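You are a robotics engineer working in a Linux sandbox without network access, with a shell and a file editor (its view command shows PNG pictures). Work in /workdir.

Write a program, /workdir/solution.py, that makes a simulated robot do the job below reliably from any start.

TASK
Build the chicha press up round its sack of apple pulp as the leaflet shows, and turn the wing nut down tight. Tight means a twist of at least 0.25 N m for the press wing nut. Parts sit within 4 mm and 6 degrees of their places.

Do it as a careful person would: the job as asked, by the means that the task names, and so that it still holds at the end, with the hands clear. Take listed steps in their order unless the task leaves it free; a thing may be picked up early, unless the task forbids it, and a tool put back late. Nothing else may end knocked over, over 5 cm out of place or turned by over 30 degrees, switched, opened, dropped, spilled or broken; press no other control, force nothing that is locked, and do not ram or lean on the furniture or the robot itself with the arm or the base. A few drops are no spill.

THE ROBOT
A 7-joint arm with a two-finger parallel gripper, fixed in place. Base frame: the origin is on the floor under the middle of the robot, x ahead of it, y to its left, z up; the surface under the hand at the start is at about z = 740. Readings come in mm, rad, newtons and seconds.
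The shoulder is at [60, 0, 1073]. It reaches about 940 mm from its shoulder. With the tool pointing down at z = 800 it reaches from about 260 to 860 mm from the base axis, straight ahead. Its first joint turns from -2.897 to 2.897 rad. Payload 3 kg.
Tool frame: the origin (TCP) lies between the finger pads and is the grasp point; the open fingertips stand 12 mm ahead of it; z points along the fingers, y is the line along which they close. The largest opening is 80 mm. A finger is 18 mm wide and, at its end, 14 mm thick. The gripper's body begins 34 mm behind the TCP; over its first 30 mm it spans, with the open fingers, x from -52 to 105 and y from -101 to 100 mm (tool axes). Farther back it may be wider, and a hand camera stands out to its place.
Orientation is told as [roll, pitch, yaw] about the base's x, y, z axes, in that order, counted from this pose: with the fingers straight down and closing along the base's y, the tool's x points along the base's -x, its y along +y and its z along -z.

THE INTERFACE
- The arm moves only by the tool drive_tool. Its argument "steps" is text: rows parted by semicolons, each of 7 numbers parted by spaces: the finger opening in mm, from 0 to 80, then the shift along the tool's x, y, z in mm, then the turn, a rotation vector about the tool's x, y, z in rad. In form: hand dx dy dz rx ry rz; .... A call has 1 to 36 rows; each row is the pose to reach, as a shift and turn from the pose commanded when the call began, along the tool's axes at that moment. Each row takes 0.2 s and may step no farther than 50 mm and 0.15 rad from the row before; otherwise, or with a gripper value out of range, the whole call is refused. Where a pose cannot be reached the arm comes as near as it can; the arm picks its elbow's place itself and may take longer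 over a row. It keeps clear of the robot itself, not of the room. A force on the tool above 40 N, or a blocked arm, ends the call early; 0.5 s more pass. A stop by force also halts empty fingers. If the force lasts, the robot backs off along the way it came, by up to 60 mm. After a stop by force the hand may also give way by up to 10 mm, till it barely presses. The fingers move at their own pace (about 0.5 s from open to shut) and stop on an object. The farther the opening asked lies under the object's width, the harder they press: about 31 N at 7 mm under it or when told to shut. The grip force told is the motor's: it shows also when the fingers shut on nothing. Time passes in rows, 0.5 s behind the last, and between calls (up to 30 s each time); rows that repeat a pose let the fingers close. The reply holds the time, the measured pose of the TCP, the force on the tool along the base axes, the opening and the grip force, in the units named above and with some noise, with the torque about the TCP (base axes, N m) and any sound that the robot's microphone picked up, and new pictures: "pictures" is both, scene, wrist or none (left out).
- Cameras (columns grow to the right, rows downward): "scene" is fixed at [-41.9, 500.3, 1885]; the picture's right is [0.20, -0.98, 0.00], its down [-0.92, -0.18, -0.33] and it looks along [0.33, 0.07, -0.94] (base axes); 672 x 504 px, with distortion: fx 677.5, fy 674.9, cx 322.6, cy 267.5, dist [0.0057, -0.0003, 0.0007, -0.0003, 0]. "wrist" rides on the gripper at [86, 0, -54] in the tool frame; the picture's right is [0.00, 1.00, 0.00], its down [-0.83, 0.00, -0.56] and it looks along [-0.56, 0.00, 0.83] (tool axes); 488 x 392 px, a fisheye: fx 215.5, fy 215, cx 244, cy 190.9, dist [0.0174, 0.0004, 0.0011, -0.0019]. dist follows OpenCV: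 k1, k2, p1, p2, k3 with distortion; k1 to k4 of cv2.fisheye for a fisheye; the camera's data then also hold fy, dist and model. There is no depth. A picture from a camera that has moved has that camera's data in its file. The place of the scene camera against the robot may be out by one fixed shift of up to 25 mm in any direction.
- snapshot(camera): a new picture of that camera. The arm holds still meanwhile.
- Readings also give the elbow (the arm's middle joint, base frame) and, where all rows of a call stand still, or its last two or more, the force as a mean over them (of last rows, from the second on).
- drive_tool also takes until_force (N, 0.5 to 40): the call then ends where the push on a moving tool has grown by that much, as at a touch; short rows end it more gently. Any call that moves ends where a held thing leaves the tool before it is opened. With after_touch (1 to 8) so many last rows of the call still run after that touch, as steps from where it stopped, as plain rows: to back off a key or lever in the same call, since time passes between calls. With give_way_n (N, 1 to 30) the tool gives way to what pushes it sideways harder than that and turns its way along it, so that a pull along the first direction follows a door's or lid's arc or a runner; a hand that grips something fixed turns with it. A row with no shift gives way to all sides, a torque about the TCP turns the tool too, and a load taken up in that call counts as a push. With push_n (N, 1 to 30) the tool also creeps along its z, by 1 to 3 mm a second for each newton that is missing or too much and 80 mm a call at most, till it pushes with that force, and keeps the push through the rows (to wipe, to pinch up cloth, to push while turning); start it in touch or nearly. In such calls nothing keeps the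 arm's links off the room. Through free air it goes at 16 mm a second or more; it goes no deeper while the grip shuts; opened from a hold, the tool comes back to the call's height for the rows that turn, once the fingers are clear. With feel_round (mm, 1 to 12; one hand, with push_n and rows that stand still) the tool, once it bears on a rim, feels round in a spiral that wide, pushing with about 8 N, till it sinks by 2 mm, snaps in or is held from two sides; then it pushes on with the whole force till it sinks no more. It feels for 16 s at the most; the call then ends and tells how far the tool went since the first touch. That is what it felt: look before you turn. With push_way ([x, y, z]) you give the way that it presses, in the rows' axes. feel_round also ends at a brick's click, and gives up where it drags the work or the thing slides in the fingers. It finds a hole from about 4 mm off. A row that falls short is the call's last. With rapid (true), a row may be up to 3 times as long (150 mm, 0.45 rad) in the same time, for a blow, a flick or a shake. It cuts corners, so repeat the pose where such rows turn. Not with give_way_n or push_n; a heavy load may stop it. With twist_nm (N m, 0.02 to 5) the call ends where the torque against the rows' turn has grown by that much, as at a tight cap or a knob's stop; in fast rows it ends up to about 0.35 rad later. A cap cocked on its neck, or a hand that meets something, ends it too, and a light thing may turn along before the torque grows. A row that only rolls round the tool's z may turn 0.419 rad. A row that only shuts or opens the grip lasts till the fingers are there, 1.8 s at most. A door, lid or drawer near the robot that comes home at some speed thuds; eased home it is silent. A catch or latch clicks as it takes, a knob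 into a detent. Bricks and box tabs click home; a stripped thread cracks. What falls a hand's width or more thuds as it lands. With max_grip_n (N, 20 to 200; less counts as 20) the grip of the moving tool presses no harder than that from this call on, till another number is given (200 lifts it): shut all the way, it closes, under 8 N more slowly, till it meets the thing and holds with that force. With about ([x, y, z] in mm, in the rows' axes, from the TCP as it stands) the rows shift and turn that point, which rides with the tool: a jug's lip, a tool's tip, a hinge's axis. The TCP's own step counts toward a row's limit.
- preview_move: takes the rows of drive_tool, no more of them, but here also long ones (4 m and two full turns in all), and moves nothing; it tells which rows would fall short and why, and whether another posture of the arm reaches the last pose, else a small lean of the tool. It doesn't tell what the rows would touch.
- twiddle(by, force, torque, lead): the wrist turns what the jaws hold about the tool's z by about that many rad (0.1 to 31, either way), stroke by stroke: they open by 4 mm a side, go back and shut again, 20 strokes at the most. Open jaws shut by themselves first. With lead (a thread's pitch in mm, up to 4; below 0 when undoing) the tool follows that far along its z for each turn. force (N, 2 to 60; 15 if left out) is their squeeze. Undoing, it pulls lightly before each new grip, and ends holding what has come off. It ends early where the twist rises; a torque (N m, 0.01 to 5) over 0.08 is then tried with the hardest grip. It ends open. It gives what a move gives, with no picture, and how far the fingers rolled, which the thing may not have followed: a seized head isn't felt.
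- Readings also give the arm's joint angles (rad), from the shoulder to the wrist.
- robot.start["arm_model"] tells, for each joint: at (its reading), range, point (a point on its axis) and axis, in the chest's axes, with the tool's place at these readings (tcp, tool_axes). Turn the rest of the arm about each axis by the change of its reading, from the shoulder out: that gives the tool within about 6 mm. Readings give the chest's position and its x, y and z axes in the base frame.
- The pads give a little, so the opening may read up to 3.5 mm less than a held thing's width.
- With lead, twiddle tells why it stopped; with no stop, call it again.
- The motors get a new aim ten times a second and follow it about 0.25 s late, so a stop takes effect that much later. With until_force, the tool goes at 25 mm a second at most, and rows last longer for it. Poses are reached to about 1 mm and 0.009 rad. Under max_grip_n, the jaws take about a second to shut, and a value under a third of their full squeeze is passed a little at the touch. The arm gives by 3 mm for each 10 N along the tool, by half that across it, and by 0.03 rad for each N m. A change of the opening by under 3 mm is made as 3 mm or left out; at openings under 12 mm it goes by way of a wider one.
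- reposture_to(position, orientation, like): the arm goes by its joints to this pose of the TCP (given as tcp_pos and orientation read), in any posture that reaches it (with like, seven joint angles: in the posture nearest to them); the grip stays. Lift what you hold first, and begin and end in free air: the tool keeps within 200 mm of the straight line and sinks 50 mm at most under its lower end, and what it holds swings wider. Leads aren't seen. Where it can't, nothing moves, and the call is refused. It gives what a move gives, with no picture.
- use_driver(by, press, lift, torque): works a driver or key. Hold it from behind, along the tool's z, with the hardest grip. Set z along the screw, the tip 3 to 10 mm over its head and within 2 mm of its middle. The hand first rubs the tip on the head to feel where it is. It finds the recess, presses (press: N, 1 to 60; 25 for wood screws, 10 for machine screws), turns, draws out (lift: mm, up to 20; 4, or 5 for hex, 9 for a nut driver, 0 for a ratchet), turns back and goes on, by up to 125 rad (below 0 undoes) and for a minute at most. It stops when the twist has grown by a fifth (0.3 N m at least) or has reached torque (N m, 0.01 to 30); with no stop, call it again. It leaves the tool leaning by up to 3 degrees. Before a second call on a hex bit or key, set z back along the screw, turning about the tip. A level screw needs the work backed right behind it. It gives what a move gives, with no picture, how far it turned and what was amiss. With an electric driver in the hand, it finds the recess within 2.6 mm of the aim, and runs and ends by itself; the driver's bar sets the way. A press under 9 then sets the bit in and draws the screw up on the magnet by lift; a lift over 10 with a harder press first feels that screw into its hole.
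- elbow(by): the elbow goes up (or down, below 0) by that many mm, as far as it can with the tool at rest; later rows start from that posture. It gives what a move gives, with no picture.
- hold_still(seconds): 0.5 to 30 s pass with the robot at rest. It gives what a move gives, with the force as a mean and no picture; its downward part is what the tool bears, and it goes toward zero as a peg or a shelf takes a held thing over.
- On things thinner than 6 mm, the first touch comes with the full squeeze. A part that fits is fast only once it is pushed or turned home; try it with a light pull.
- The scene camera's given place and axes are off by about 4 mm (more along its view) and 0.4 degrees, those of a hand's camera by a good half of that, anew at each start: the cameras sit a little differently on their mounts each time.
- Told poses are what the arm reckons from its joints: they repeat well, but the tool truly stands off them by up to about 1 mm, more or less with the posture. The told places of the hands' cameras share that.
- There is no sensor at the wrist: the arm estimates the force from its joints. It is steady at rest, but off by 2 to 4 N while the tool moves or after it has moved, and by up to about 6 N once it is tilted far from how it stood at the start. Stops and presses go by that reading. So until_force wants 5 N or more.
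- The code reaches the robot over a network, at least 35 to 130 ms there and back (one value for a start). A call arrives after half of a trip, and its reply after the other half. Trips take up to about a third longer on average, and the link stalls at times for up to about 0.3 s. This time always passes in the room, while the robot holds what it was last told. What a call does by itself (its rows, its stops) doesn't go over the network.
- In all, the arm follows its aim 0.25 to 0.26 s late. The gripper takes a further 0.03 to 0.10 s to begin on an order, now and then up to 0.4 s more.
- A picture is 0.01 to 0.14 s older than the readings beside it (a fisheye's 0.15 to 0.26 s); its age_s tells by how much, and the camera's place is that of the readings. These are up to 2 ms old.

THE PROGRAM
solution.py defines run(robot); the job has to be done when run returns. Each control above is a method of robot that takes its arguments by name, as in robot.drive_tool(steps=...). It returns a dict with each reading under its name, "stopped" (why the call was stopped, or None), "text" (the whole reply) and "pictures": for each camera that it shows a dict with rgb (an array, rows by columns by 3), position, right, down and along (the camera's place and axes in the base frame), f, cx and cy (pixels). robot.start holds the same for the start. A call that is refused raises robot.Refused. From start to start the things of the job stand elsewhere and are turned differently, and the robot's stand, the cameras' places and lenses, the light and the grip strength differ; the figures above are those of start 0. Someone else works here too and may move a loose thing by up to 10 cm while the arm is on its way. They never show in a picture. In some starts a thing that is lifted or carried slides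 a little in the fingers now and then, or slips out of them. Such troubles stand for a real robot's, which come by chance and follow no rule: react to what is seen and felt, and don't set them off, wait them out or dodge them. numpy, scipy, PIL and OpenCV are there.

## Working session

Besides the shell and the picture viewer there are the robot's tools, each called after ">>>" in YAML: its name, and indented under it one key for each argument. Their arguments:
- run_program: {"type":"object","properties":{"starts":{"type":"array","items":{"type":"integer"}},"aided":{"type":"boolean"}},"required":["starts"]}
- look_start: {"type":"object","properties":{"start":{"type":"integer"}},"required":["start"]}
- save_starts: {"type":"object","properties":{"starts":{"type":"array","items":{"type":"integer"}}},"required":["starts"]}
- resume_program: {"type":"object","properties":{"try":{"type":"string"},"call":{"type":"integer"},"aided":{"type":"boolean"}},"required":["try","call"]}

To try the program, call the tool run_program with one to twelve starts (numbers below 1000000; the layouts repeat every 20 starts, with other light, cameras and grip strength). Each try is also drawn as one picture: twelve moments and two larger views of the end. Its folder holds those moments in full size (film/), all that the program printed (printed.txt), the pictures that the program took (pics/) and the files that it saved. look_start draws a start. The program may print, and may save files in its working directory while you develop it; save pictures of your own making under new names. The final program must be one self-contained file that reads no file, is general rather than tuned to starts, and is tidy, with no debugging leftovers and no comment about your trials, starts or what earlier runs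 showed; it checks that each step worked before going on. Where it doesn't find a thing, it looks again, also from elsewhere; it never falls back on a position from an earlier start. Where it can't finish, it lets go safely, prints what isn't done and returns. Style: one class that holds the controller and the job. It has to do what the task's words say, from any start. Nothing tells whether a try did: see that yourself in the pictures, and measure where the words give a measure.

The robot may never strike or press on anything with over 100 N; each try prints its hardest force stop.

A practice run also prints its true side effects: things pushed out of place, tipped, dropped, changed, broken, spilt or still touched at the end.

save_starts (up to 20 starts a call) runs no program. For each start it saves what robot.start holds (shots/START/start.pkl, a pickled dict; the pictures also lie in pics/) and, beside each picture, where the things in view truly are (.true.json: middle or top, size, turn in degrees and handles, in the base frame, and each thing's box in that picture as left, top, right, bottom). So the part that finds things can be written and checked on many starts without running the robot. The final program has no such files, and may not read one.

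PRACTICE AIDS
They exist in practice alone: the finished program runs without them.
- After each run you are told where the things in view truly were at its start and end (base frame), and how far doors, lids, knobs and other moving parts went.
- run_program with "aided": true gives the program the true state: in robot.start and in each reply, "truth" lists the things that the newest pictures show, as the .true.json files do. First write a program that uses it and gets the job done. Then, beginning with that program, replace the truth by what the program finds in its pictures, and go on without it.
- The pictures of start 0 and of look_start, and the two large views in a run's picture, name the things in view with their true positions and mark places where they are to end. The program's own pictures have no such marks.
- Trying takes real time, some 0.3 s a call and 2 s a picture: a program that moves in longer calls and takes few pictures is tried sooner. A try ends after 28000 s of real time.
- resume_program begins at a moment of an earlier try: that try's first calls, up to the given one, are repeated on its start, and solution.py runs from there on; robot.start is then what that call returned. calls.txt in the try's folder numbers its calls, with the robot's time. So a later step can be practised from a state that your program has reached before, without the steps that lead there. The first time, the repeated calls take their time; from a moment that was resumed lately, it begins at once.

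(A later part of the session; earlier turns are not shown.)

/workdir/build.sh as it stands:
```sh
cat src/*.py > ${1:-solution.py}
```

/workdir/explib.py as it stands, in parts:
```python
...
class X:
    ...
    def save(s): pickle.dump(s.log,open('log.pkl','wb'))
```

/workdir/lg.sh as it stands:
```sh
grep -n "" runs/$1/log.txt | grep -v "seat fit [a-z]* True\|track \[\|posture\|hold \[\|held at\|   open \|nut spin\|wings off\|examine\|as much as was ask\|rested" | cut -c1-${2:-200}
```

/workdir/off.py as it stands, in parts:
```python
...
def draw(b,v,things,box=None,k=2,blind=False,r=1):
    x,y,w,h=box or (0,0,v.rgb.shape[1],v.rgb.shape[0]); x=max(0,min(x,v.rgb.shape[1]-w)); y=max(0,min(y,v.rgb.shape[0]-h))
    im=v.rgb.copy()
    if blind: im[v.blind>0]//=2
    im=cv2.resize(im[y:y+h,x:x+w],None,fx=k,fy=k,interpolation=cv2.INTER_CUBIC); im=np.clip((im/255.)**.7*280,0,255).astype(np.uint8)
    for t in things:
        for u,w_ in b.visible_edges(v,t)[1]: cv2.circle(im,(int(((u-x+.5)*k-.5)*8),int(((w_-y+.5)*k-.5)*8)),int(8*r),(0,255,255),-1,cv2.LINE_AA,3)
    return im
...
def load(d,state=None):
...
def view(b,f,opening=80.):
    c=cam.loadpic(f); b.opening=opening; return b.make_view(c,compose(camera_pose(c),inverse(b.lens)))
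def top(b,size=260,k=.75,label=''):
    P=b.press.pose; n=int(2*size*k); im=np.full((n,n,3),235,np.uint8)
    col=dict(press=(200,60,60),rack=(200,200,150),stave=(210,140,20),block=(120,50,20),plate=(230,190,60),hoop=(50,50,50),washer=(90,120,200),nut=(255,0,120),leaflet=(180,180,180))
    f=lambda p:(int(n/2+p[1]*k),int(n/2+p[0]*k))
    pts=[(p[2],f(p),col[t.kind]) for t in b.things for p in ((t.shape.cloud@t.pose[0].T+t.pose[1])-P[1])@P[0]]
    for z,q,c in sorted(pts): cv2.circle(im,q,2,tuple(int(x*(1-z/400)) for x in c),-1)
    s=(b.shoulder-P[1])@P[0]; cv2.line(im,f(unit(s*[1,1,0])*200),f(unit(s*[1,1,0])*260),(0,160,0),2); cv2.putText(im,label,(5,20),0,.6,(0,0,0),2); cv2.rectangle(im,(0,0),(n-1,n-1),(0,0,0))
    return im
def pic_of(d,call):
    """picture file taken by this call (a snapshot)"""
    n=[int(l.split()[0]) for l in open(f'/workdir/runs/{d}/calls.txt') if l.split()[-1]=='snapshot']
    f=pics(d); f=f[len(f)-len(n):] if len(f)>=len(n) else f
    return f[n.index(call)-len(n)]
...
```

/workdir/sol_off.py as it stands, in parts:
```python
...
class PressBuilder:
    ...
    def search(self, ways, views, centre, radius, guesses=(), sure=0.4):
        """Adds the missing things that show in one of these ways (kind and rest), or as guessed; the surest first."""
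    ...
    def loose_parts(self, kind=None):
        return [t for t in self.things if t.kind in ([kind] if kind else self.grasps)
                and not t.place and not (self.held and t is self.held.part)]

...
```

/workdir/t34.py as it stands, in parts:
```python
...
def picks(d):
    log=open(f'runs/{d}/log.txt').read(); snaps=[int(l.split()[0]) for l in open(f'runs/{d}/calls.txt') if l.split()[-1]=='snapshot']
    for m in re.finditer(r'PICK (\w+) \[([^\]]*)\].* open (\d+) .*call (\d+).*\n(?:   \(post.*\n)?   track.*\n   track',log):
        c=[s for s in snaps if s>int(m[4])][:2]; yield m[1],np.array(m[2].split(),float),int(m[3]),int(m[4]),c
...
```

>>> run_program:
  starts: [125,135,129,120,143,147,148,151,152,156,157,158]
  aided: true

```text
start 125: the program ran to its end; ended at 1307 s after 651 calls; force stops 0; side effects: none; picture: runs/033_start125/film.png
truly, at the start (base frame, mm): oak stave middle [3.0, 535.0, 797.0], turned -21.0 degrees; oak stave middle [102.0, 406.0, 797.0], turned 118.0 degrees; oak stave middle [239.0, 462.0, 797.0], turned -124.0 degrees; oak stave middle [386.0, 593.0, 797.0], turned 138.0 degrees; oak stave middle [49.0, 486.0, 797.0], turned 47.0 degrees; oak stave middle [415.0, 551.0, 797.0], turned 123.0 degrees; oak stave middle [191.0, 420.0, 797.0], turned 125.0 degrees; oak stave middle [137.0, 713.0, 756.0], turned 139.0 degrees; oak stave middle [70.0, 592.0, 797.0], turned -73.0 degrees; oak stave middle [288.0, 728.0, 797.0], turned 46.0 degrees; iron hoop middle [769.0, 357.0, 749.0], turned 24.0 degrees; half plate middle [554.0, 300.0, 755.0], turned 136.0 degrees; press block middle [645.0, 499.0, 762.0], turned 151.0 degrees; half plate middle [675.0, 5.0, 755.0], turned 134.0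 degrees; press block middle [567.0, 429.0, 762.0], turned -135.0 degrees; thrust washer middle [367.0, 230.0, 746.0], turned -69.0 degrees
truly, at the end (base frame, mm): oak stave middle [459.0, 434.0, 848.0], turned -81.0 degrees; oak stave middle [368.0, 481.0, 847.0], turned -153.0 degrees; oak stave middle [406.0, 487.0, 847.0], turned 171.0 degrees; oak stave middle [351.0, 379.0, 847.0], turned -45.0 degrees; oak stave middle [339.0, 453.0, 847.0], turned -117.0 degrees; oak stave middle [441.0, 470.0, 848.0], turned -46.0 degrees; oak stave middle [386.0, 362.0, 847.0], turned -9.0 degrees; oak stave middle [333.0, 415.0, 847.0], turned -80.0 degrees; iron hoop middle [396.0, 425.0, 899.0], turned -49.0 degrees; half plate middle [415.0, 444.0, 880.0], turned -45.0 degrees; press block middle [410.0, 409.0, 911.0], turned -45.0 degrees; half plate middle [376.0, 405.0, 880.0], turned 135.0 degrees; press block middle [381.0, 438.0, 911.0], turned -45.0 degrees; thrust washer middle [396.0, 424.0, 940.0], turned 121.0 degrees; press wing nut middle [396.0, 424.0, 960.0], turned -93.0 degrees; stave rack middle [233.0, 544.0, 753.0], turned -45.0 degrees
Trying again: the plate is not where it was.
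The wing nut is tight. All parts are in place.

start 135: the program ran to its end; ended at 1338 s after 663 calls; force stops 0; side effects: none; picture: runs/033_start135/film.png
truly, at the start (base frame, mm): oak stave middle [286.0, 677.0, 797.0], turned 104.0 degrees; oak stave middle [506.0, 559.0, 797.0], turned 174.0 degrees; oak stave middle [647.0, 257.0, 797.0], turned 62.0 degrees; oak stave middle [612.0, 680.0, 797.0], turned 96.0 degrees; oak stave middle [619.0, 526.0, 797.0], turned 24.0 degrees; oak stave middle [375.0, 401.0, 797.0], turned 110.0 degrees; oak stave middle [281.0, 329.0, 797.0], turned -59.0 degrees; oak stave middle [352.0, 705.0, 797.0], turned -180.0 degrees; oak stave middle [282.0, 608.0, 797.0], turned -173.0 degrees; oak stave middle [599.0, 633.0, 797.0], turned 58.0 degrees; iron hoop middle [605.0, -84.0, 749.0], turned 43.0 degrees; half plate middle [364.0, 162.0, 755.0], turned 118.0 degrees; press block middle [592.0, 245.0, 762.0], turned 177.0 degrees; half plate middle [292.0, -32.0, 755.0], turned -79.0 degrees; press block middle [520.0, 144.0, 762.0], turned -112.0 degrees; thrust washer middle [727.0, 222.0, 746.0], turned -127.0 degrees
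truly, at the end (base frame, mm): oak stave middle [460.0, 259.0, 847.0], turned -18.0 degrees; oak stave middle [544.0, 320.0, 847.0], turned -90.0 degrees; oak stave middle [500.0, 380.0, 847.0], turned 162.0 degrees; oak stave middle [429.0, 283.0, 847.0], turned 126.0 degrees; oak stave middle [532.0, 283.0, 847.0], turned 54.0 degrees; oak stave middle [461.0, 380.0, 847.0], turned 18.0 degrees; oak stave middle [532.0, 357.0, 847.0], turned -54.0 degrees; oak stave middle [417.0, 320.0, 847.0], turned 90.0 degrees; oak stave middle [429.0, 358.0, 847.0], turned -126.0 degrees; iron hoop middle [480.0, 320.0, 898.0], turned 167.0 degrees; half plate middle [509.0, 319.0, 880.0], turned -90.0 degrees; press block middle [478.0, 341.0, 911.0], turned 90.0 degrees; half plate middle [453.0, 320.0, 880.0], turned 90.0 degrees; press block middle [481.0, 299.0, 911.0], turned 90.0 degrees; thrust washer middle [480.0, 320.0, 940.0], turned 127.0 degrees; press wing nut middle [480.0, 320.0, 960.0], turned 69.0 degrees
Trying again: the stave did not get through (stopped in row 6: the held thing left the tool; the commanded pose is now the measured one).
Trying again: the arm did not get to its goal (stopped in row 6: the held thing left the tool; the commanded pose is now the measured one).
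Trying again: the plate is not where it was.
The wing nut is tight. All parts are in place.

start 129: the program ran to its end; ended at 1513 s after 751 calls; force stops 1, the hardest at 40 N; side effects: none; picture: runs/033_start129/film.png
truly, at the start (base frame, mm): oak stave middle [353.0, -404.0, 784.0], turned -90.0 degrees; oak stave middle [443.0, -456.0, 797.0], turned 51.0 degrees; oak stave middle [374.0, -309.0, 797.0], turned 146.0 degrees; oak stave middle [555.0, -339.0, 797.0], turned 160.0 degrees; oak stave middle [640.0, -682.0, 797.0], turned 116.0 degrees; oak stave middle [436.0, -660.0, 797.0], turned 96.0 degrees; oak stave middle [439.0, -352.0, 797.0], turned 3.0 degrees; oak stave middle [691.0, -569.0, 797.0], turned 86.0 degrees; oak stave middle [464.0, -531.0, 797.0], turned 92.0 degrees; oak stave middle [409.0, -378.0, 745.0], turned -155.0 degrees; iron hoop middle [-135.0, -608.0, 749.0], turned 78.0 degrees; half plate middle [200.0, -381.0, 755.0], turned -175.0 degrees; press block middle [301.0, -688.0, 762.0], turned -99.0 degrees; half plate middle [94.0, -587.0, 755.0], turned 88.0 degrees; press block middle [186.0, -697.0, 762.0], turned -62.0 degrees; thrust washer middle [21.0, -371.0, 746.0], turned 44.0 degrees
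truly, at the end (base frame, mm): oak stave middle [282.0, -479.0, 847.0], turned 37.0 degrees; oak stave middle [380.0, -511.0, 848.0], turned 108.0 degrees; oak stave middle [320.0, -594.0, 847.0], turned -180.0 degrees; oak stave middle [283.0, -581.0, 847.0], turned -36.0 degrees; oak stave middle [357.0, -479.0, 847.0], turned 144.0 degrees; oak stave middle [357.0, -581.0, 847.0], turned 35.0 degrees; oak stave middle [320.0, -466.0, 847.0], turned 0.0 degrees; oak stave middle [381.0, -549.0, 847.0], turned 72.0 degrees; oak stave middle [260.0, -510.0, 847.0], turned -108.0 degrees; iron hoop middle [320.0, -530.0, 899.0], turned 25.0 degrees; half plate middle [320.0, -502.0, 880.0], turned 0.0 degrees; press block middle [299.0, -531.0, 911.0], turned 1.0 degrees; half plate middle [320.0, -559.0, 880.0], turned -180.0 degrees; press block middle [341.0, -530.0, 911.0], turned 0.0 degrees; thrust washer middle [320.0, -531.0, 940.0], turned -152.0 degrees; press wing nut middle [320.0, -530.0, 960.0], turned 149.0 degrees
Trying again: the arm did not get to its goal (stopped in row 6: the held thing left the tool; the commanded pose is now the measured one).
The wing nut is tight. All parts are in place.

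start 120: the program ran to its end; ended at 2780 s after 1177 calls; force stops 0; side effects: none; picture: runs/033_start120/film.png
truly, at the start (base frame, mm): oak stave middle [205.0, 477.0, 797.0], turned -48.0 degrees; oak stave middle [403.0, 653.0, 797.0], turned -103.0 degrees; oak stave middle [273.0, 800.0, 797.0], turned -46.0 degrees; oak stave middle [312.0, 705.0, 797.0], turned -133.0 degrees; oak stave middle [433.0, 579.0, 797.0], turned -78.0 degrees; oak stave middle [226.0, 759.0, 797.0], turned 136.0 degrees; oak stave middle [167.0, 357.0, 797.0], turned 107.0 degrees; oak stave middle [369.0, 690.0, 797.0], turned -172.0 degrees; oak stave middle [173.0, 428.0, 757.0], turned 44.0 degrees; oak stave middle [158.0, 839.0, 797.0], turned -129.0 degrees; iron hoop middle [692.0, 358.0, 749.0], turned 15.0 degrees; half plate middle [300.0, 341.0, 755.0], turned -81.0 degrees; press block middle [545.0, 474.0, 762.0], turned -73.0 degrees; half plate middle [392.0, 190.0, 755.0], turned 124.0 degrees; press block middle [420.0, 410.0, 762.0], turned 161.0 degrees; thrust washer middle [188.0, 418.0, 746.0], turned 127.0 degrees
truly, at the end (base frame, mm): oak stave middle [268.0, 524.0, 847.0], turned 63.0 degrees; oak stave middle [335.0, 557.0, 847.0], turned -9.0 degrees; oak stave middle [280.0, 450.0, 847.0], turned -45.0 degrees; oak stave middle [388.0, 505.0, 847.0], turned -82.0 degrees; oak stave middle [297.0, 552.0, 847.0], turned 27.0 degrees; oak stave middle [263.0, 485.0, 847.0], turned 99.0 degrees; oak stave middle [370.0, 540.0, 847.0], turned -45.0 degrees; oak stave middle [354.0, 438.0, 847.0], turned 27.0 degrees; oak stave middle [316.0, 432.0, 847.0], turned -9.0 degrees; iron hoop middle [692.0, 358.0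, 749.0], turned 15.0 degrees; half plate middle [300.0, 341.0, 755.0], turned -81.0 degrees; press block middle [545.0, 474.0, 762.0], turned -73.0 degrees; half plate middle [392.0, 190.0, 755.0], turned 124.0 degrees; press block middle [420.0, 410.0, 762.0], turned 161.0 degrees; thrust washer middle [188.0, 418.0, 746.0], turned 127.0 degrees; press wing nut middle [485.0, 263.0, 754.0], turned -42.0 degrees
Trying again: the stave did not get through (stopped in row 5: the held thing left the tool; the commanded pose is now the measured one).
Giving up: a stave is nowhere to be found.
Not done: the wing nut is not tight. Parts not in place: stave, hoop, plate, plate, block, block, washer, nut.

start 143: the program ran to its end; ended at 1170 s after 591 calls; force stops 2, the hardest at 40 N; side effects: none; picture: runs/033_start143/film.png
truly, at the start (base frame, mm): oak stave middle [271.0, 569.0, 797.0], turned 157.0 degrees; oak stave middle [424.0, 367.0, 797.0], turned -166.0 degrees; oak stave middle [642.0, 562.0, 797.0], turned -4.0 degrees; oak stave middle [256.0, 492.0, 797.0], turned 133.0 degrees; oak stave middle [637.0, 398.0, 797.0], turned 19.0 degrees; oak stave middle [254.0, 357.0, 797.0], turned 106.0 degrees; oak stave middle [240.0, 294.0, 797.0], turned -81.0 degrees; oak stave middle [265.0, 534.0, 797.0], turned 3.0 degrees; oak stave middle [334.0, 369.0, 797.0], turned -162.0 degrees; oak stave middle [406.0, 567.0, 797.0], turned 173.0 degrees; iron hoop middle [475.0, -158.0, 749.0], turned -79.0 degrees; half plate middle [464.0, 70.0, 755.0], turned -26.0 degrees; press block middle [693.0, -26.0, 762.0], turned 163.0 degrees; half plate middle [294.0, -238.0, 755.0], turned 84.0 degrees; press block middle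 [604.0, 97.0, 762.0], turned 138.0 degrees; thrust washer middle [321.0, 289.0, 746.0], turned 4.0 degrees
truly, at the end (base frame, mm): oak stave middle [428.0, 182.0, 847.0], turned -54.0 degrees; oak stave middle [532.0, 257.0, 847.0], turned 126.0 degrees; oak stave middle [543.0, 220.0, 847.0], turned -90.0 degrees; oak stave middle [460.0, 159.0, 847.0], turned -18.0 degrees; oak stave middle [416.0, 220.0, 847.0], turned 90.0 degrees; iron hoop middle [479.0, 218.0, 899.0], turned 44.0 degrees; half plate middle [453.0, 219.0, 880.0], turned 90.0 degrees; press block middle [479.0, 198.0, 911.0], turned 90.0 degrees; half plate middle [509.0, 219.0, 880.0], turned -90.0 degrees; press block middle [481.0, 240.0, 911.0], turned 90.0 degrees; thrust washer middle [480.0, 220.0, 940.0], turned 123.0 degrees; press wing nut middle [480.0, 220.0, 960.0], turned -117.0 degrees; stave rack middle [450.0, 420.0, 753.0], turned -90.0 degrees; stave rack middle [450.0, 510.0, 753.0], turned -90.0 degrees
The wing nut is tight. All parts are in place.

start 147: the program ran to its end; ended at 1175 s after 597 calls; force stops 0; side effects: none; picture: runs/033_start147/film.png
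truly, at the start (base frame, mm): oak stave middle [268.0, 343.0, 797.0], turned -154.0 degrees; oak stave middle [315.0, 295.0, 797.0], turned -19.0 degrees; oak stave middle [345.0, 390.0, 797.0], turned -41.0 degrees; oak stave middle [636.0, 601.0, 797.0], turned -111.0 degrees; oak stave middle [587.0, 227.0, 797.0], turned 90.0 degrees; oak stave middle [253.0, 559.0, 797.0], turned 177.0 degrees; oak stave middle [273.0, 603.0, 797.0], turned 62.0 degrees; oak stave middle [412.0, 611.0, 797.0], turned 178.0 degrees; oak stave middle [645.0, 467.0, 797.0], turned 20.0 degrees; oak stave middle [569.0, 391.0, 797.0], turned -128.0 degrees; iron hoop middle [614.0, -134.0, 749.0], turned 2.0 degrees; half plate middle [316.0, 172.0, 755.0], turned 134.0 degrees; press block middle [557.0, 29.0, 762.0], turned 40.0 degrees; half plate middle [444.0, -149.0, 755.0], turned 117.0 degrees; press block middle [645.0, 77.0, 762.0], turned 24.0 degrees; thrust washer middle [699.0, 252.0, 746.0], turned -42.0 degrees
truly, at the end (base frame, mm): oak stave middle [531.0, 233.0, 848.0], turned -126.0 degrees; oak stave middle [532.0, 307.0, 847.0], turned 126.0 degrees; oak stave middle [543.0, 269.0, 847.0], turned -90.0 degrees; oak stave middle [429.0, 232.0, 847.0], turned -54.0 degrees; oak stave middle [461.0, 330.0, 847.0], turned -162.0 degrees; oak stave middle [461.0, 210.0, 847.0], turned 162.0 degrees; oak stave middle [417.0, 270.0, 848.0], turned 90.0 degrees; oak stave middle [499.0, 331.0, 847.0], turned -18.0 degrees; iron hoop middle [481.0, 272.0, 899.0], turned 17.0 degrees; half plate middle [452.0, 271.0, 880.0], turned 90.0 degrees; press block middle [481.0, 292.0, 911.0], turned -90.0 degrees; half plate middle [509.0, 271.0, 880.0], turned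 -90.0 degrees; press block middle [480.0, 250.0, 911.0], turned -90.0 degrees; thrust washer middle [481.0, 270.0, 940.0], turned 97.0 degrees; press wing nut middle [480.0, 270.0, 960.0], turned -114.0 degrees; stave rack middle [406.0, 429.0, 753.0], turned -95.0 degrees
The wing nut is tight. All parts are in place.

start 148: the program ran to its end; ended at 1416 s after 721 calls; force stops 1, the hardest at 40 N; side effects: none; picture: runs/033_start148/film.png
truly, at the start (base frame, mm): oak stave middle [237.0, 519.0, 797.0], turned -82.0 degrees; oak stave middle [377.0, 761.0, 797.0], turned 3.0 degrees; oak stave middle [266.0, 340.0, 797.0], turned -51.0 degrees; oak stave middle [37.0, 542.0, 797.0], turned 85.0 degrees; oak stave middle [379.0, 666.0, 797.0], turned 93.0 degrees; oak stave middle [284.0, 772.0, 797.0], turned -129.0 degrees; oak stave middle [323.0, 804.0, 797.0], turned 16.0 degrees; oak stave middle [154.0, 420.0, 797.0], turned 169.0 degrees; oak stave middle [58.0, 653.0, 797.0], turned 42.0 degrees; oak stave middle [133.0, 725.0, 797.0], turned 148.0 degrees; iron hoop middle [698.0, 242.0, 749.0], turned 39.0 degrees; half plate middle [475.0, 185.0, 755.0], turned 36.0 degrees; press block middle [626.0, 545.0, 762.0], turned 141.0 degrees; half plate middle [571.0, 111.0, 755.0], turned -55.0 degrees; press block middle [636.0, 408.0, 762.0], turned 71.0 degrees; thrust washer middle [301.0, 397.0, 746.0], turned -82.0 degrees
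truly, at the end (base frame, mm): oak stave middle [460.0, 505.0, 848.0], turned 99.0 degrees; oak stave middle [406.0, 558.0, 847.0], turned 172.0 degrees; oak stave middle [333.0, 485.0, 847.0], turned -81.0 degrees; oak stave middle [351.0, 450.0, 847.0], turned -45.0 degrees; oak stave middle [441.0, 540.0, 848.0], turned 136.0 degrees; oak stave middle [386.0, 432.0, 847.0], turned -9.0 degrees; iron hoop middle [397.0, 494.0, 899.0], turned 176.0 degrees; half plate middle [376.0, 475.0, 880.0], turned 135.0 degrees; press block middle [381.0, 511.0, 911.0], turned 135.0 degrees; half plate middle [415.0, 515.0, 880.0], turned -45.0 degrees; press block middle [411.0, 480.0, 911.0], turned 135.0 degrees; thrust washer middle [395.0, 495.0, 940.0], turned 27.0 degrees; press wing nut middle [396.0, 495.0, 960.0], turned 87.0 degrees; stave rack middle [233.0, 615.0, 753.0], turned -45.0 degrees; stave rack middle [169.0, 679.0, 753.0], turned -45.0 degrees; leaflet middle [481.0, 868.0, 873.0], turned -46.0 degrees
Trying again: the fingers did not close on the plate.
Trying again: the fingers met something on their way to the washer.
Trying again: the arm did not get to its goal (stopped in row 6: the held thing left the tool; the commanded pose is now the measured one).
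The wing nut is tight. All parts are in place.

start 151: the program ran to its end; ended at 1285 s after 639 calls; force stops 0; side effects: none; picture: runs/033_start151/film.png
truly, at the start (base frame, mm): oak stave middle [604.0, 45.0, 797.0], turned -43.0 degrees; oak stave middle [878.0, -151.0, 797.0], turned -16.0 degrees; oak stave middle [550.0, -378.0, 797.0], turned 136.0 degrees; oak stave middle [446.0, -132.0, 797.0], turned 43.0 degrees; oak stave middle [717.0, -206.0, 797.0], turned 31.0 degrees; oak stave middle [653.0, -136.0, 797.0], turned -44.0 degrees; oak stave middle [870.0, -12.0, 797.0], turned 19.0 degrees; oak stave middle [803.0, -140.0, 797.0], turned -45.0 degrees; oak stave middle [505.0, -129.0, 797.0], turned -4.0 degrees; oak stave middle [516.0, -6.0, 797.0], turned 54.0 degrees; iron hoop middle [387.0, -680.0, 749.0], turned -101.0 degrees; half plate middle [326.0, -265.0, 755.0], turned -12.0 degrees; press block middle [263.0, -362.0, 762.0], turned 137.0 degrees; half plate middle [425.0, -334.0, 755.0], turned -118.0 degrees; press block middle [448.0, -505.0, 762.0], turned -115.0 degrees; thrust washer middle [740.0, -286.0, 746.0], turned -133.0 degrees
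truly, at the end (base frame, mm): oak stave middle [503.0, -245.0, 847.0], turned -100.0 degrees; oak stave middle [509.0, -283.0, 847.0], turned 117.0 degrees; oak stave middle [594.0, -198.0, 847.0], turned -27.0 degrees; oak stave middle [576.0, -317.0, 847.0], turned -171.0 degrees; oak stave middle [610.0, -299.0, 847.0], turned -135.0 degrees; oak stave middle [628.0, -265.0, 847.0], turned -99.0 degrees; oak stave middle [520.0, -210.0, 847.0], turned -134.0 degrees; oak stave middle [556.0, -192.0, 847.0], turned 9.0 degrees; iron hoop middle [565.0, -255.0, 898.0], turned -98.0 degrees; half plate middle [547.0, -235.0, 880.0], turned 45.0 degrees; press block middle [551.0, -269.0, 911.0], turned 46.0 degrees; half plate middle [587.0, -275.0, 880.0], turned -134.0 degrees; press block middle [580.0, -240.0, 911.0], turned -134.0 degrees; thrust washer middle [566.0, -255.0, 940.0], turned -43.0 degrees; press wing nut middle [566.0, -255.0, 960.0], turned 7.0 degrees; stave rack middle [686.0, -92.0, 753.0], turned -135.0 degrees
Trying again: the stave did not get through (stopped in row 5: the held thing left the tool; the commanded pose is now the measured one).
Trying again: the plate did not get through (stopped in row 4: the held thing left the tool; the commanded pose is now the measured one).
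Trying again: the plate did not get through (stopped in row 4: the held thing left the tool; the commanded pose is now the measured one).
The wing nut is tight. All parts are in place.

start 152: the program ran to its end; ended at 1326 s after 612 calls; force stops 0; side effects: none; picture: runs/033_start152/film.png
truly, at the start (base frame, mm): oak stave middle [85.0, 628.0, 797.0], turned 130.0 degrees; oak stave middle [175.0, 330.0, 797.0], turned 45.0 degrees; oak stave middle [238.0, 350.0, 797.0], turned 59.0 degrees; oak stave middle [64.0, 448.0, 797.0], turned 55.0 degrees; oak stave middle [392.0, 568.0, 797.0], turned 174.0 degrees; oak stave middle [199.0, 423.0, 797.0], turned 88.0 degrees; oak stave middle [254.0, 769.0, 797.0], turned -144.0 degrees; oak stave middle [339.0, 552.0, 797.0], turned 138.0 degrees; oak stave middle [233.0, 454.0, 797.0], turned 105.0 degrees; oak stave middle [23.0, 525.0, 797.0], turned 79.0 degrees; iron hoop middle [722.0, 220.0, 749.0], turned 42.0 degrees; half plate middle [396.0, 254.0, 755.0], turned 163.0 degrees; press block middle [566.0, 450.0, 762.0], turned -139.0 degrees; half plate middle [603.0, 30.0, 755.0], turned -28.0 degrees; press block middle [485.0, 346.0, 762.0], turned -48.0 degrees; thrust washer middle [453.0, 134.0, 746.0], turned 76.0 degrees
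truly, at the end (base frame, mm): oak stave middle [386.0, 362.0, 847.0], turned -9.0 degrees; oak stave middle [333.0, 415.0, 847.0], turned -81.0 degrees; oak stave middle [351.0, 379.0, 847.0], turned -45.0 degrees; oak stave middle [367.0, 481.0, 847.0], turned -153.0 degrees; oak stave middle [339.0, 453.0, 847.0], turned -117.0 degrees; oak stave middle [406.0, 487.0, 847.0], turned -10.0 degrees; iron hoop middle [396.0, 425.0, 898.0], turned -173.0 degrees; half plate middle [377.0, 406.0, 880.0], turned 135.0 degrees; press block middle [381.0, 440.0, 911.0], turned -45.0 degrees; half plate middle [416.0, 445.0, 880.0], turned -45.0 degrees; press block middle [412.0, 411.0, 911.0], turned 135.0 degrees; thrust washer middle [395.0, 424.0, 940.0], turned 49.0 degrees; press wing nut middle [396.0, 424.0, 960.0], turned -95.0 degrees; stave rack middle [233.0, 544.0, 753.0], turned -45.0 degrees; leaflet middle [471.0, 765.0, 873.0], turned -43.0 degrees; stave rack middle [170.0, 608.0, 753.0], turned -45.0 degrees
Trying again: the washer is not where it was.
The wing nut is tight. All parts are in place.

start 156: the program ran to its end; ended at 1172 s after 586 calls; force stops 0; side effects: none; picture: runs/033_start156/film.png
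truly, at the start (base frame, mm): oak stave middle [198.0, 468.0, 797.0], turned 80.0 degrees; oak stave middle [464.0, 624.0, 797.0], turned 70.0 degrees; oak stave middle [360.0, 650.0, 797.0], turned -141.0 degrees; oak stave middle [438.0, 406.0, 797.0], turned -154.0 degrees; oak stave middle [233.0, 368.0, 797.0], turned 122.0 degrees; oak stave middle [280.0, 231.0, 797.0], turned -135.0 degrees; oak stave middle [329.0, 380.0, 797.0], turned -177.0 degrees; oak stave middle [499.0, 374.0, 797.0], turned 69.0 degrees; oak stave middle [232.0, 308.0, 797.0], turned -52.0 degrees; oak stave middle [588.0, 506.0, 797.0], turned 139.0 degrees; iron hoop middle [592.0, -63.0, 749.0], turned 25.0 degrees; half plate middle [259.0, 32.0, 755.0], turned -3.0 degrees; press block middle [603.0, 272.0, 762.0], turned 113.0 degrees; half plate middle [373.0, -97.0, 755.0], turned 170.0 degrees; press block middle [602.0, 184.0, 762.0], turned 75.0 degrees; thrust washer middle [507.0, 93.0, 746.0], turned 38.0 degrees
truly, at the end (base frame, mm): oak stave middle [378.0, 232.0, 847.0], turned 126.0 degrees; oak stave middle [410.0, 209.0, 847.0], turned -18.0 degrees; oak stave middle [379.0, 307.0, 847.0], turned 54.0 degrees; oak stave middle [494.0, 270.0, 848.0], turned 91.0 degrees; oak stave middle [481.0, 307.0, 847.0], turned -54.0 degrees; oak stave middle [410.0, 330.0, 847.0], turned -161.0 degrees; oak stave middle [482.0, 232.0, 848.0], turned -126.0 degrees; oak stave middle [367.0, 270.0, 847.0], turned 90.0 degrees; iron hoop middle [430.0, 269.0, 899.0], turned 39.0 degrees; half plate middle [458.0, 269.0, 880.0], turned -90.0 degrees; press block middle [429.0, 291.0, 911.0], turned 90.0 degrees; half plate middle [402.0, 270.0, 880.0], turned 90.0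 degrees; press block middle [430.0, 248.0, 911.0], turned -90.0 degrees; thrust washer middle [430.0, 269.0, 940.0], turned -168.0 degrees; press wing nut middle [430.0, 270.0, 960.0], turned -114.0 degrees; stave rack middle [400.0, 470.0, 753.0], turned -90.0 degrees
The wing nut is tight. All parts are in place.

start 157: the program ran to its end; ended at 1101 s after 553 calls; force stops 0; side effects: none; picture: runs/033_start157/film.png
truly, at the start (base frame, mm): oak stave middle [614.0, 589.0, 797.0], turned 133.0 degrees; oak stave middle [713.0, 433.0, 797.0], turned -136.0 degrees; oak stave middle [453.0, 132.0, 797.0], turned -133.0 degrees; oak stave middle [422.0, 244.0, 797.0], turned -12.0 degrees; oak stave middle [670.0, 595.0, 797.0], turned 113.0 degrees; oak stave middle [719.0, 323.0, 797.0], turned 76.0 degrees; oak stave middle [475.0, 328.0, 797.0], turned -74.0 degrees; oak stave middle [708.0, 532.0, 797.0], turned -31.0 degrees; oak stave middle [371.0, 480.0, 797.0], turned 67.0 degrees; oak stave middle [733.0, 256.0, 797.0], turned -11.0 degrees; iron hoop middle [682.0, -218.0, 749.0], turned 20.0 degrees; half plate middle [432.0, 16.0, 755.0], turned 21.0 degrees; press block middle [704.0, 134.0, 762.0], turned 127.0 degrees; half plate middle [381.0, -256.0, 755.0], turned 118.0 degrees; press block middle [740.0, -40.0, 762.0], turned -40.0 degrees; thrust washer middle [377.0, 177.0, 746.0], turned -37.0 degrees
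truly, at the end (base frame, mm): oak stave middle [560.0, 160.0, 847.0], turned 162.0 degrees; oak stave middle [529.0, 258.0, 847.0], turned -126.0 degrees; oak stave middle [600.0, 280.0, 847.0], turned -18.0 degrees; oak stave middle [643.0, 220.0, 847.0], turned 90.0 degrees; oak stave middle [631.0, 183.0, 847.0], turned 54.0 degrees; oak stave middle [560.0, 280.0, 847.0], turned -162.0 degrees; oak stave middle [529.0, 183.0, 847.0], turned -54.0 degrees; oak stave middle [516.0, 220.0, 847.0], turned 90.0 degrees; oak stave middle [631.0, 257.0, 847.0], turned 126.0 degrees; iron hoop middle [579.0, 221.0, 898.0], turned -11.0 degrees; half plate middle [552.0, 220.0, 880.0], turned 90.0 degrees; press block middle [579.0, 241.0, 911.0], turned 90.0 degrees; half plate middle [608.0, 221.0, 880.0], turned -90.0 degrees; press block middle [580.0, 199.0, 911.0], turned -90.0 degrees; thrust washer middle [580.0, 220.0, 940.0], turned 73.0 degrees; press wing nut middle [580.0, 220.0, 960.0], turned -127.0 degrees
Trying again: the plate is not where it was.
The wing nut is tight. All parts are in place.

start 158: the program ran to its end; ended at 1721 s after 544 calls; force stops 0; side effects: none; picture: runs/033_start158/film.png
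truly, at the start (base frame, mm): oak stave middle [322.0, 330.0, 797.0], turned 161.0 degrees; oak stave middle [638.0, 668.0, 797.0], turned -98.0 degrees; oak stave middle [581.0, 666.0, 797.0], turned 34.0 degrees; oak stave middle [340.0, 583.0, 797.0], turned 51.0 degrees; oak stave middle [347.0, 528.0, 797.0], turned 144.0 degrees; oak stave middle [399.0, 267.0, 797.0], turned -74.0 degrees; oak stave middle [313.0, 441.0, 797.0], turned 84.0 degrees; oak stave middle [341.0, 683.0, 797.0], turned -116.0 degrees; oak stave middle [415.0, 430.0, 797.0], turned -145.0 degrees; oak stave middle [669.0, 480.0, 797.0], turned -120.0 degrees; iron hoop middle [579.0, 6.0, 749.0], turned -95.0 degrees; half plate middle [378.0, 134.0, 755.0], turned -45.0 degrees; press block middle [713.0, 54.0, 762.0], turned -25.0 degrees; half plate middle [347.0, -66.0, 755.0], turned -51.0 degrees; press block middle [742.0, 296.0, 762.0], turned -110.0 degrees; thrust washer middle [586.0, 146.0, 746.0], turned -115.0 degrees
truly, at the end (base frame, mm): oak stave middle [582.0, 357.0, 847.0], turned -54.0 degrees; oak stave middle [675.0, 689.0, 745.0], turned -174.0 degrees; oak stave middle [478.0, 283.0, 847.0], turned 126.0 degrees; oak stave middle [467.0, 320.0, 847.0], turned -91.0 degrees; oak stave middle [479.0, 357.0, 847.0], turned -126.0 degrees; oak stave middle [510.0, 380.0, 847.0], turned 18.0 degrees; oak stave middle [581.0, 283.0, 847.0], turned -126.0 degrees; oak stave middle [511.0, 259.0, 847.0], turned 163.0 degrees; oak stave middle [549.0, 380.0, 847.0], turned 162.0 degrees; oak stave middle [594.0, 320.0, 847.0], turned 90.0 degrees; iron hoop middle [579.0, 6.0, 749.0], turned -95.0 degrees; half plate middle [378.0, 134.0, 755.0], turned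 -45.0 degrees; press block middle [713.0, 54.0, 762.0], turned -25.0 degrees; half plate middle [347.0, -66.0, 755.0], turned -51.0 degrees; press block middle [742.0, 296.0, 762.0], turned -110.0 degrees; thrust washer middle [586.0, 146.0, 746.0], turned -115.0 degrees
Trying again: the stave did not get through (stopped in row 5: the held thing left the tool; the commanded pose is now the measured one).
Trying again: the stave can be neither taken nor pushed free.
Trying again: the stave can be neither taken nor pushed free.
Trying again: the stave can be neither taken nor pushed free.
Trying again: the stave can be neither taken nor pushed free.
Trying again: the stave can be neither taken nor pushed free.
Trying again: the stave can be neither taken nor pushed free.
Trying again: the stave can be neither taken nor pushed free.
Trying again: the stave can be neither taken nor pushed free.
Trying again: the stave can be neither taken nor pushed free.
Trying again: the stave can be neither taken nor pushed free.
Trying again: the stave can be neither taken nor pushed free.
Trying again: the stave can be neither taken nor pushed free.
Trying again: the stave can be neither taken nor pushed free.
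Trying again: the stave can be neither taken nor pushed free.
Trying again: the stave can be neither taken nor pushed free.
Trying again: the stave can be neither taken nor pushed free.
Trying again: the stave can be neither taken nor pushed free.
Trying again: the stave can be neither taken nor pushed free.
Giving up: a stave could not be put in its place.
Not done: the wing nut is not tight. Parts not in place: stave, hoop, plate, plate, block, block, washer, nut.
```

```bash
cd /workdir; F='  nut \|   put True\|seated, calls\|centre .* 1 off\|survey press\|straight\|torque grew'; bash lg.sh 033_start120 200 | grep -v "$F" | head -40; echo; bash lg.sh 033_start158 200 | grep -v "$F" | head -50
```

```text
2:press [325.2 495.2 740. ] -134.9 mount [-1.6  3.3 -4. ] call 33
3: inspect [393.  190.7 755.5] before: missing stave:1 washer:1 | low [('plate', 0.59, array([393., 191., 755.]))]
4:   -> missing stave:1 washer:1 | low [] call 42
5:   UNKNOWN stave (array([173., 428., 757.]), 'press frame', array([155. , -60.4,  17. ]), 44.0, 90)
6:   UNKNOWN washer (array([188., 418., 746.]), 'press frame', array([151.5, -42.7,   6. ]), 127.0, 0)
7: inspect [167.4 433.4 761.8] before: missing stave:1 washer:1 | low []
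8:   -> missing  | low [('stave', 0.84, array([173., 428., 759.]))] call 54
9:scanned, missing  | low [('stave', 0.84, array([173., 428., 759.]))] call 54 cpu 68
10:PICK stave [204.8 476.5 797.5]  cost 0.3 w32 open 45 tilt 8/8 drop 0 call 54 t 135.9 cpu 69
22:PICK stave [433.1 579.5 797.5]  cost 5.6 w32 open 45 tilt 15/15 drop 13 call 77 t 188.8 cpu 74
33:PICK stave [402.9 653.5 797.5]  cost 5.2 w32 open 45 tilt 8/8 drop 13 call 97 t 222.6 cpu 80
45:PICK stave [369.  690.4 797.5]  cost 5.1 w32 open 45 tilt 8/8 drop 13 call 118 t 257.9 cpu 84
58:PICK stave [167.1 356.8 797.5]  cost 5.1 w32 open 45 tilt 8/8 drop 13 call 142 t 297.1 cpu 89
61:     call 151 drive_tool stopped in row 5: the held thing left the tool; the commanded pose is  [] F [0.1, -3.5, -0.3]
62:  !! pick the stave did not get through (stopped in row 5: the held thing left the tool; the commanded pose is now the measured one) | call 151
63:RECOVER held True 0.0 at [166.1 377.1 883.8] call 151
64:     call 152 drive_tool None ['heard: thud'] F [-1.2, -0.9, -1.2]
66: inspect [166.1 377.1 770. ] before: missing stave:1 | low [('stave', 0.84, array([173., 428., 759.]))]
68:   -> missing stave:1 | low [('stave', 0.83, array([172., 428., 759.]))] call 164
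69:   UNKNOWN stave (array([ 67., 170.,  51.]), 'press frame', array([ 412.6,   46.7, -689. ]), 77.0, 90)
71: inspect [146.9 595.3 777.7] before: missing stave:1 | low [('stave', 0.83, array([172., 428., 759.]))]
72:   -> missing stave:1 | low [('stave', 0.83, array([172., 428., 759.]))] call 192
73:   UNKNOWN stave (array([ 67., 170.,  51.]), 'press frame', array([ 412.6,   46.7, -689. ]), 77.0, 90)
74: inspect [ 35.2 595.8 774.3] before: missing stave:1 | low [('stave', 0.83, array([172., 428., 759.]))]
76:   -> missing stave:1 | low [('stave', 0.83, array([172., 428., 759.]))] call 200
77:   UNKNOWN stave (array([ 67., 170.,  51.]), 'press frame', array([ 412.6,   46.7, -689. ]), 77.0, 90)
78: inspect [176.3 710.5 756. ] before: missing stave:1 | low [('stave', 0.83, array([172., 428., 759.]))]
79:   -> missing stave:1 | low [('stave', 0.83, array([172., 428., 759.]))] call 208
80:   UNKNOWN stave (array([ 67., 170.,  51.]), 'press frame', array([ 412.6,   46.7, -689. ]), 77.0, 90)
81: inspect [291.6 358.4 776.8] before: missing stave:1 | low [('stave', 0.83, array([172., 428., 759.]))]
83:   -> missing stave:1 | low [('stave', 0.83, array([172., 428., 759.]))] call 222
84:   UNKNOWN stave (array([ 67., 170.,  51.]), 'press frame', array([ 412.6,   46.7, -689. ]), 77.0, 90)
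85: inspect [537.9  99.5 770. ] before: missing stave:1 | low [('stave', 0.83, array([172., 428., 759.]))]
86:   -> missing stave:1 | low [('stave', 0.83, array([172., 428., 759.]))] call 230
87:   UNKNOWN stave (array([ 67., 170.,  51.]), 'press frame', array([ 412.6,   46.7, -689. ]), 77.0, 90)
88: inspect [-71.  706.7 770. ] before: missing stave:1 | low [('stave', 0.83, array([172., 428., 759.]))]
90:   -> missing stave:1 | low [('stave', 0.83, array([172., 428., 759.]))] call 239
91:   UNKNOWN stave (array([ 67., 170.,  51.]), 'press frame', array([ 412.6,   46.7, -689. ]), 77.0, 90)
92: inspect [105.5 883.8 770. ] before: missing stave:1 | low [('stave', 0.83, array([172., 428., 759.]))]
93:   -> missing stave:1 | low [('stave', 0.83, array([172., 428., 759.]))] call 247

1:press [530.  319.7 740. ] -179.9 mount [ 0.6  2.1 -1.2] call 33
2: inspect [346.3 -66.8 755.5] before: missing  | low [('plate', 0.58, array([346., -67., 755.]))]
4:   -> missing  | low [] call 42
5:scanned, missing  | low [] call 42 cpu 45
6:PICK stave [399.2 266.9 797.5]  cost 1.7 w32 open 45 tilt 22/22 drop 0 call 42 t 109.0 cpu 47
18:PICK stave [415.3 429.6 797.5]  cost 5.6 w32 open 45 tilt 15/15 drop 13 call 63 t 148.3 cpu 53
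29:PICK stave [322.6 329.4 797.5]  cost 5.1 w32 open 45 tilt 8/8 drop 13 call 80 t 176.2 cpu 57
40:PICK stave [668.6 479.8 797.5]  cost 5.1 w32 open 45 tilt 8/8 drop 13 call 99 t 210.6 cpu 61
52:PICK stave [313.  440.3 797.5]  cost 5.1 w32 open 45 tilt 8/8 drop 13 call 122 t 255.4 cpu 66
63:PICK stave [347.1 527.2 797.5]  cost 5.1 w32 open 45 tilt 8/8 drop 13 call 141 t 297.4 cpu 70
74:PICK stave [339.9 582.2 797.5]  cost 5.1 w32 open 45 tilt 8/8 drop 13 call 159 t 334.2 cpu 75
85:PICK stave [580.4 665.4 797.5]  cost 6.9 w11 open 24 tilt 45/45 drop 0 call 179 t 372.3 cpu 76
99:PICK stave [637.6 667.6 797.5]  cost 9.2 w11 open 24 tilt 45/45 drop 0 call 198 t 406.1 cpu 78
103:     call 208 drive_tool stopped in row 5: the held thing left the tool; the commanded pose is  [] F [-0.2, 0.6, -1.0]
104:  !! pick the stave did not get through (stopped in row 5: the held thing left the tool; the commanded pose is now the measured one) | call 208
105:RECOVER held True 0.0 at [637.2 662.6 905. ] call 208
107: inspect [637.2 662.6 770. ] before: missing stave:1 | low []
108:   -> missing  | low [] call 219
109:PICK stave [341.  682.2 797.5]  cost 5.1 w32 open 45 tilt 8/8 drop 13 call 219 t 447.1 cpu 86
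120:SHOVE stave [666.7 618.8 745.5] [-3.8 29.8  0. ] tilt 27 cost 7.1 call 235 cpu 120
122: inspect [659.9 655.  744.7] before: missing stave:1 | low []
123:   -> missing  | low [] call 252
124:SHOVE stave [665.9 647.6 745.5] [ 5.4 29.5  0. ] tilt 28 cost 3.5 call 252 cpu 168
126: inspect [670.2 685.2 746. ] before: missing stave:1 | low []
127:   -> missing  | low [] call 270
128:SHOVE stave [668.3 658.5 745.5] [ 5.3 29.5  0. ] tilt 28 cost 7.0 call 270 cpu 227
130: inspect [672.6 696.2 746.1] before: missing stave:1 | low []
131:   -> missing  | low [] call 288
132:RECOVER held False 79.9 at [558.2 570.5 889.6] call 288
135: inspect [558.2 570.5 770. ] before: missing  | low []
137:   -> missing  | low [] call 299
141:RECOVER held False 79.9 at [ 542.5  551.  1050.3] call 302
143: inspect [542.5 551.  770. ] before: missing  | low []
145:   -> missing  | low [] call 312
149:RECOVER held False 79.9 at [ 538.7  552.8 1051.1] call 315
151: inspect [538.7 552.8 770. ] before: missing  | low []
153:   -> missing  | low [] call 325
157:RECOVER held False 79.9 at [ 540.9  552.1 1050.4] call 328
159: inspect [540.9 552.1 770. ] before: missing  | low []
161:   -> missing  | low [] call 338
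165:SHOVE stave [672.  669.6 745.5] [ 4.7 29.6  0. ] tilt 35 cost 7.7 call 341 cpu 510
168: inspect [675.5 705.3 746.3] before: missing stave:1 | low []
170:   -> missing  | low [] call 361
174:RECOVER held False 79.5 at [ 532.7  560.3 1050.6] call 364
176: inspect [532.7 560.3 770. ] before: missing  | low []
178:   -> missing  | low [] call 374
182:RECOVER held False 79.5 at [ 534.7  558.7 1049.9] call 377
184: inspect [534.7 558.7 770. ] before: missing  | low []
186:   -> missing  | low [] call 387
190:RECOVER held False 79.5 at [ 531.4  561.  1049.7] call 390
```

```bash
cd /workdir && cat > t65.py <<'E'
import glob,re,numpy as np,collections
tot=collections.Counter()
for f in sorted(glob.glob('runs/0[23]*/log.txt')):
    if int(f[5:8]) in (20,21,32): continue
    L=open(f).read().split('\n'); ev=[]; picks=[]; cur=None
    if any(l.startswith('DROP') for l in L): continue
    for l in L:
        if l.startswith('PICK'):
            m=re.search(r'PICK (\w+) \[(.*?)\].*cost ([\d.]+) w(\d+) open \d+ tilt (\d+)/(\d+) drop (\d+)',l)
            if m: cur=dict(kind=m[1],z=float(m[2].split()[-1]),cost=float(m[3]),w=int(m[4]),t=int(m[5]),drop=int(m[7]),park='park' in l,ev=None); picks.append(cur)
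        if cur is None: continue
        if 'left the tool' in l and l.strip().startswith('call'): cur['ev']='OUT row'+re.search(r'row (\d+)',l)[1]
        if 'slipped out' in l: cur['ev']='OUT'
        m=re.search(r'hold \[(.*?)\] \[(.*?)\]',l)
        if m:
            s=np.array(m[1].split(),float); r=np.array(m[2].split(),float)
            if np.linalg.norm(s)>4 and not cur['ev']: cur['ev']='slide %.0f rot %.0f'%(np.linalg.norm(s),np.linalg.norm(r))
    E=[p for p in picks if p['ev']]
    if E: print(f[5:-8],len(picks),'|',' ; '.join('%s z%.0f w%d t%d c%.0f d%d: %s'%(p['kind'],p['z'],p['w'],p['t'],p['cost'],p['drop'],p['ev']) for p in E))
    else: print(f[5:-8],len(picks))
    if any(p['ev'] and p['ev'].startswith('OUT') for p in picks):
        for p in picks:
            k=p['kind']+str(p['w'])+(' shallow' if p['kind']=='stave' and p['w']==32 and p['drop']>6 and p['z']>790 and p['t']<25 else ' lying' if p['kind']=='stave' and p['z']<790 else '')
            tot[k,'n']+=1; tot[k,(p['ev'] or 'ok')[:3]]+=1
for k in sorted(tot): print(k,tot[k])
E
python t65.py
```

```text
022_start49 21
022_start53 18 | stave z798 w32 t8 c0 d0: OUT row5 ; stave z798 w32 t8 c5 d13: slide 5 rot 2 ; plate z756 w18 t8 c5 d0: OUT row4
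022_start54 18 | stave z772 w32 t30 c13 d8: slide 6 rot 6 ; washer z746 w56 t10 c2 d0: slide 6 rot 4
022_start56 12 | stave z798 w32 t8 c6 d13: slide 5 rot 2 ; hoop z750 w18 t40 c6 d1: slide 4 rot 3 ; plate z756 w18 t8 c5 d0: OUT row21
024_start40 19 | hoop z750 w18 t40 c6 d1: OUT row6 ; plate z756 w18 t4 c4 d0: slide 4 rot 3
024_start44 17
024_start45 18
024_start46 19 | stave z798 w32 t8 c5 d13: OUT row4
024_start47 17
024_start48 27 | stave z798 w11 t45 c8 d0: slide 9 rot 15 ; washer z746 w56 t20 c6 d0: OUT row4
024_start50 19
024_start51 18 | nut z754 w36 t0 c0 d0: OUT row2
025_start52 18 | stave z798 w32 t15 c6 d13: OUT row4 ; stave z798 w32 t8 c5 d13: OUT row5 ; stave z756 w11 t30 c10 d9: slide 10 rot 0
025_start55 21 | stave z798 w32 t8 c5 d13: OUT row5 ; stave z798 w32 t8 c5 d13: slide 7 rot 2 ; stave z798 w32 t8 c5 d13: OUT row4 ; plate z756 w18 t4 c4 d0: OUT row8
025_start58 11
025_start59 17
026_start58 6
027_start60 11 | stave z798 w32 t8 c5 d13: OUT row4 ; stave z798 w32 t22 c6 d13: OUT row4
027_start61 17
027_start62 18
027_start64 17
027_start66 17
027_start67 19 | stave z798 w32 t8 c5 d13: OUT row7
027_start69 21 | stave z798 w32 t8 c5 d13: OUT row12
027_start72 17
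027_start83 19 | stave z798 w32 t8 c5 d13: OUT row4
027_start85 18
027_start88 12 | stave z798 w32 t8 c6 d13: OUT row8
027_start90 20 | stave z756 w11 t30 c13 d9: slide 8 rot 22 ; stave z854 w32 t37 c8 d13: slide 10 rot 15
028_start103 18
028_start107 18
028_start109 23 | stave z798 w32 t8 c5 d13: OUT row4 ; stave z746 w32 t30 c15 d0: OUT row10
028_start111 21 | stave z798 w32 t15 c6 d13: OUT row4 ; stave z798 w32 t8 c5 d13: OUT row4
028_start112 18 | stave z798 w32 t15 c6 d13: OUT row9
028_start113 27 | stave z746 w32 t0 c6 d0: OUT row14 ; block z762 w22 t0 c0 d0: OUT row14 ; block z782 w22 t45 c6 d0: OUT row2
028_start114 19
028_start116 19
028_start117 17
028_start118 17
028_start60 23 | stave z798 w32 t8 c5 d13: OUT row18 ; stave z746 w32 t30 c10 d0: OUT row10
028_start88 20 | plate z756 w18 t4 c4 d0: OUT row8 ; block z762 w22 t0 c0 d0: OUT row5
030_start0 0
031_start114 18
031_start120 36 | stave z798 w32 t8 c5 d13: OUT row5 ; stave z798 w32 t8 c5 d13: OUT row5 ; stave z798 w32 t8 c5 d13: OUT row29 ; stave z798 w11 t45 c8 d0: OUT row4 ; stave z746 w32 t0 c0 d0: OUT row5 ; stave z798 w32 t8 c5 d13: OUT row5 ; stave z798 w32 t8 c5 d13: OUT row5 ; plate z756 w18 t4 c4 d0: OUT row4 ; block z762 w22 t0 c0 d0: OUT row4
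031_start121 18 | stave z798 w32 t8 c1 d0: OUT row5
031_start122 23 | block z762 w22 t0 c0 d0: OUT row7 ; block z762 w22 t0 c0 d0: OUT row5
031_start124 18
031_start125 17
031_start126 18
031_start129 17 | stave z798 w32 t8 c5 d13: OUT row4 ; stave z798 w32 t8 c5 d13: OUT row4 ; stave z798 w32 t8 c5 d13: OUT row4 ; stave z798 w32 t8 c5 d13: OUT row8
031_start130 20 | stave z798 w32 t15 c6 d13: OUT row5 ; stave z798 w32 t8 c5 d13: slide 5 rot 1 ; stave z798 w32 t22 c7 d13: OUT row4
031_start133 24 | washer z746 w56 t0 c0 d0: OUT row5
031_start135 17 | stave z746 w32 t30 c21 d0: slide 10 rot 1
031_start139 17
033_start120 10 | stave z798 w32 t8 c5 d13: OUT row5
033_start125 20
033_start129 22 | stave z798 w32 t8 c5 d13: OUT row6 ; stave z798 w32 t8 c5 d13: slide 5 rot 2
033_start135 22 | stave z798 w32 t8 c5 d13: OUT row6 ; stave z798 w32 t8 c5 d13: OUT row6
033_start143 18
033_start147 17
033_start148 23 | nut z754 w36 t0 c0 d0: OUT row6
033_start151 21 | stave z798 w11 t30 c12 d15: OUT row5 ; plate z756 w18 t4 c4 d0: OUT row4 ; plate z756 w18 t4 c4 d0: OUT row4
033_start152 18
033_start156 19
033_start157 18
033_start158 10 | stave z798 w11 t45 c9 d0: OUT row5
('block22', 'OUT') 6
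('block22', 'n') 54
('block22', 'ok') 48
('block45', 'n') 4
('block45', 'ok') 4
('hoop18', 'OUT') 1
('hoop18', 'n') 28
('hoop18', 'ok') 26
('hoop18', 'sli') 1
('nut13', 'n') 1
('nut13', 'ok') 1
('nut36', 'OUT') 2
('nut36', 'n') 31
('nut36', 'ok') 29
('plate14', 'n') 8
('plate14', 'ok') 8
('plate18', 'OUT') 7
('plate18', 'n') 65
('plate18', 'ok') 57
('plate18', 'sli') 1
('stave11', 'OUT') 3
('stave11', 'n') 34
('stave11', 'ok') 30
('stave11', 'sli') 1
('stave11 lying', 'n') 14
('stave11 lying', 'ok') 13
('stave11 lying', 'sli') 1
('stave32', 'OUT') 2
('stave32', 'n') 48
('stave32', 'ok') 46
('stave32 lying', 'OUT') 4
('stave32 lying', 'n') 47
('stave32 lying', 'ok') 43
('stave32 shallow', 'OUT') 31
('stave32 shallow', 'n') 250
('stave32 shallow', 'ok') 214
('stave32 shallow', 'sli') 5
('washer56', 'OUT') 2
('washer56', 'n') 28
('washer56', 'ok') 26
```

```bash
cd /workdir && export OMP_NUM_THREADS=1 OPENBLAS_NUM_THREADS=1 && ls runs/033_start158/*.pkl | head -20 && cat > t66.py <<'E'
from off import *
d='033_start158'
b=load(d,'0235'); x=b.loose_parts('stave')[0]
print(x.pose, (x.pose[1]-b.press.pose[1])@b.press.pose[0], np.linalg.norm((x.pose[1]-b.shoulder)[:2]))
im=top(b,520,.9)
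v=view(b,pic_of(d,218)); 
save('a.png',np.hstack([im,cv2.resize(draw(b,v,[x]),(int(936*488/392),936))]))
E
python t66.py
```

```text
runs/033_start158/end_0544.pkl
runs/033_start158/rec_0208.pkl
runs/033_start158/rec_0288.pkl
runs/033_start158/rec_0302.pkl
runs/033_start158/rec_0315.pkl
runs/033_start158/rec_0328.pkl
runs/033_start158/rec_0364.pkl
runs/033_start158/rec_0377.pkl
runs/033_start158/rec_0390.pkl
runs/033_start158/rec_0403.pkl
runs/033_start158/rec_0416.pkl
runs/033_start158/rec_0429.pkl
runs/033_start158/rec_0442.pkl
runs/033_start158/rec_0455.pkl
runs/033_start158/rec_0468.pkl
runs/033_start158/rec_0481.pkl
runs/033_start158/rec_0494.pkl
runs/033_start158/rec_0507.pkl
runs/033_start158/rec_0520.pkl
runs/033_start158/rec_0533.pkl
(array([[-0.99,  0.  ,  0.13],
       [-0.13, -0.  , -0.99],
       [-0.  , -1.  ,  0.  ]]), array([666.7 , 618.76, 745.5 ])) [-137.32 -298.8     5.5 ] 866.4319182190831Traceback (most recent call last):
  File "/workdir/t66.py", line 6, in <module>
    v=view(b,pic_of(d,218));
             ~~~~~~^^^^^^^
  File "/workdir/off.py", line 82, in pic_of
    return f[n.index(call)-len(n)]
             ~~~~~~~^^^^^^
ValueError: 218 is not in list
```

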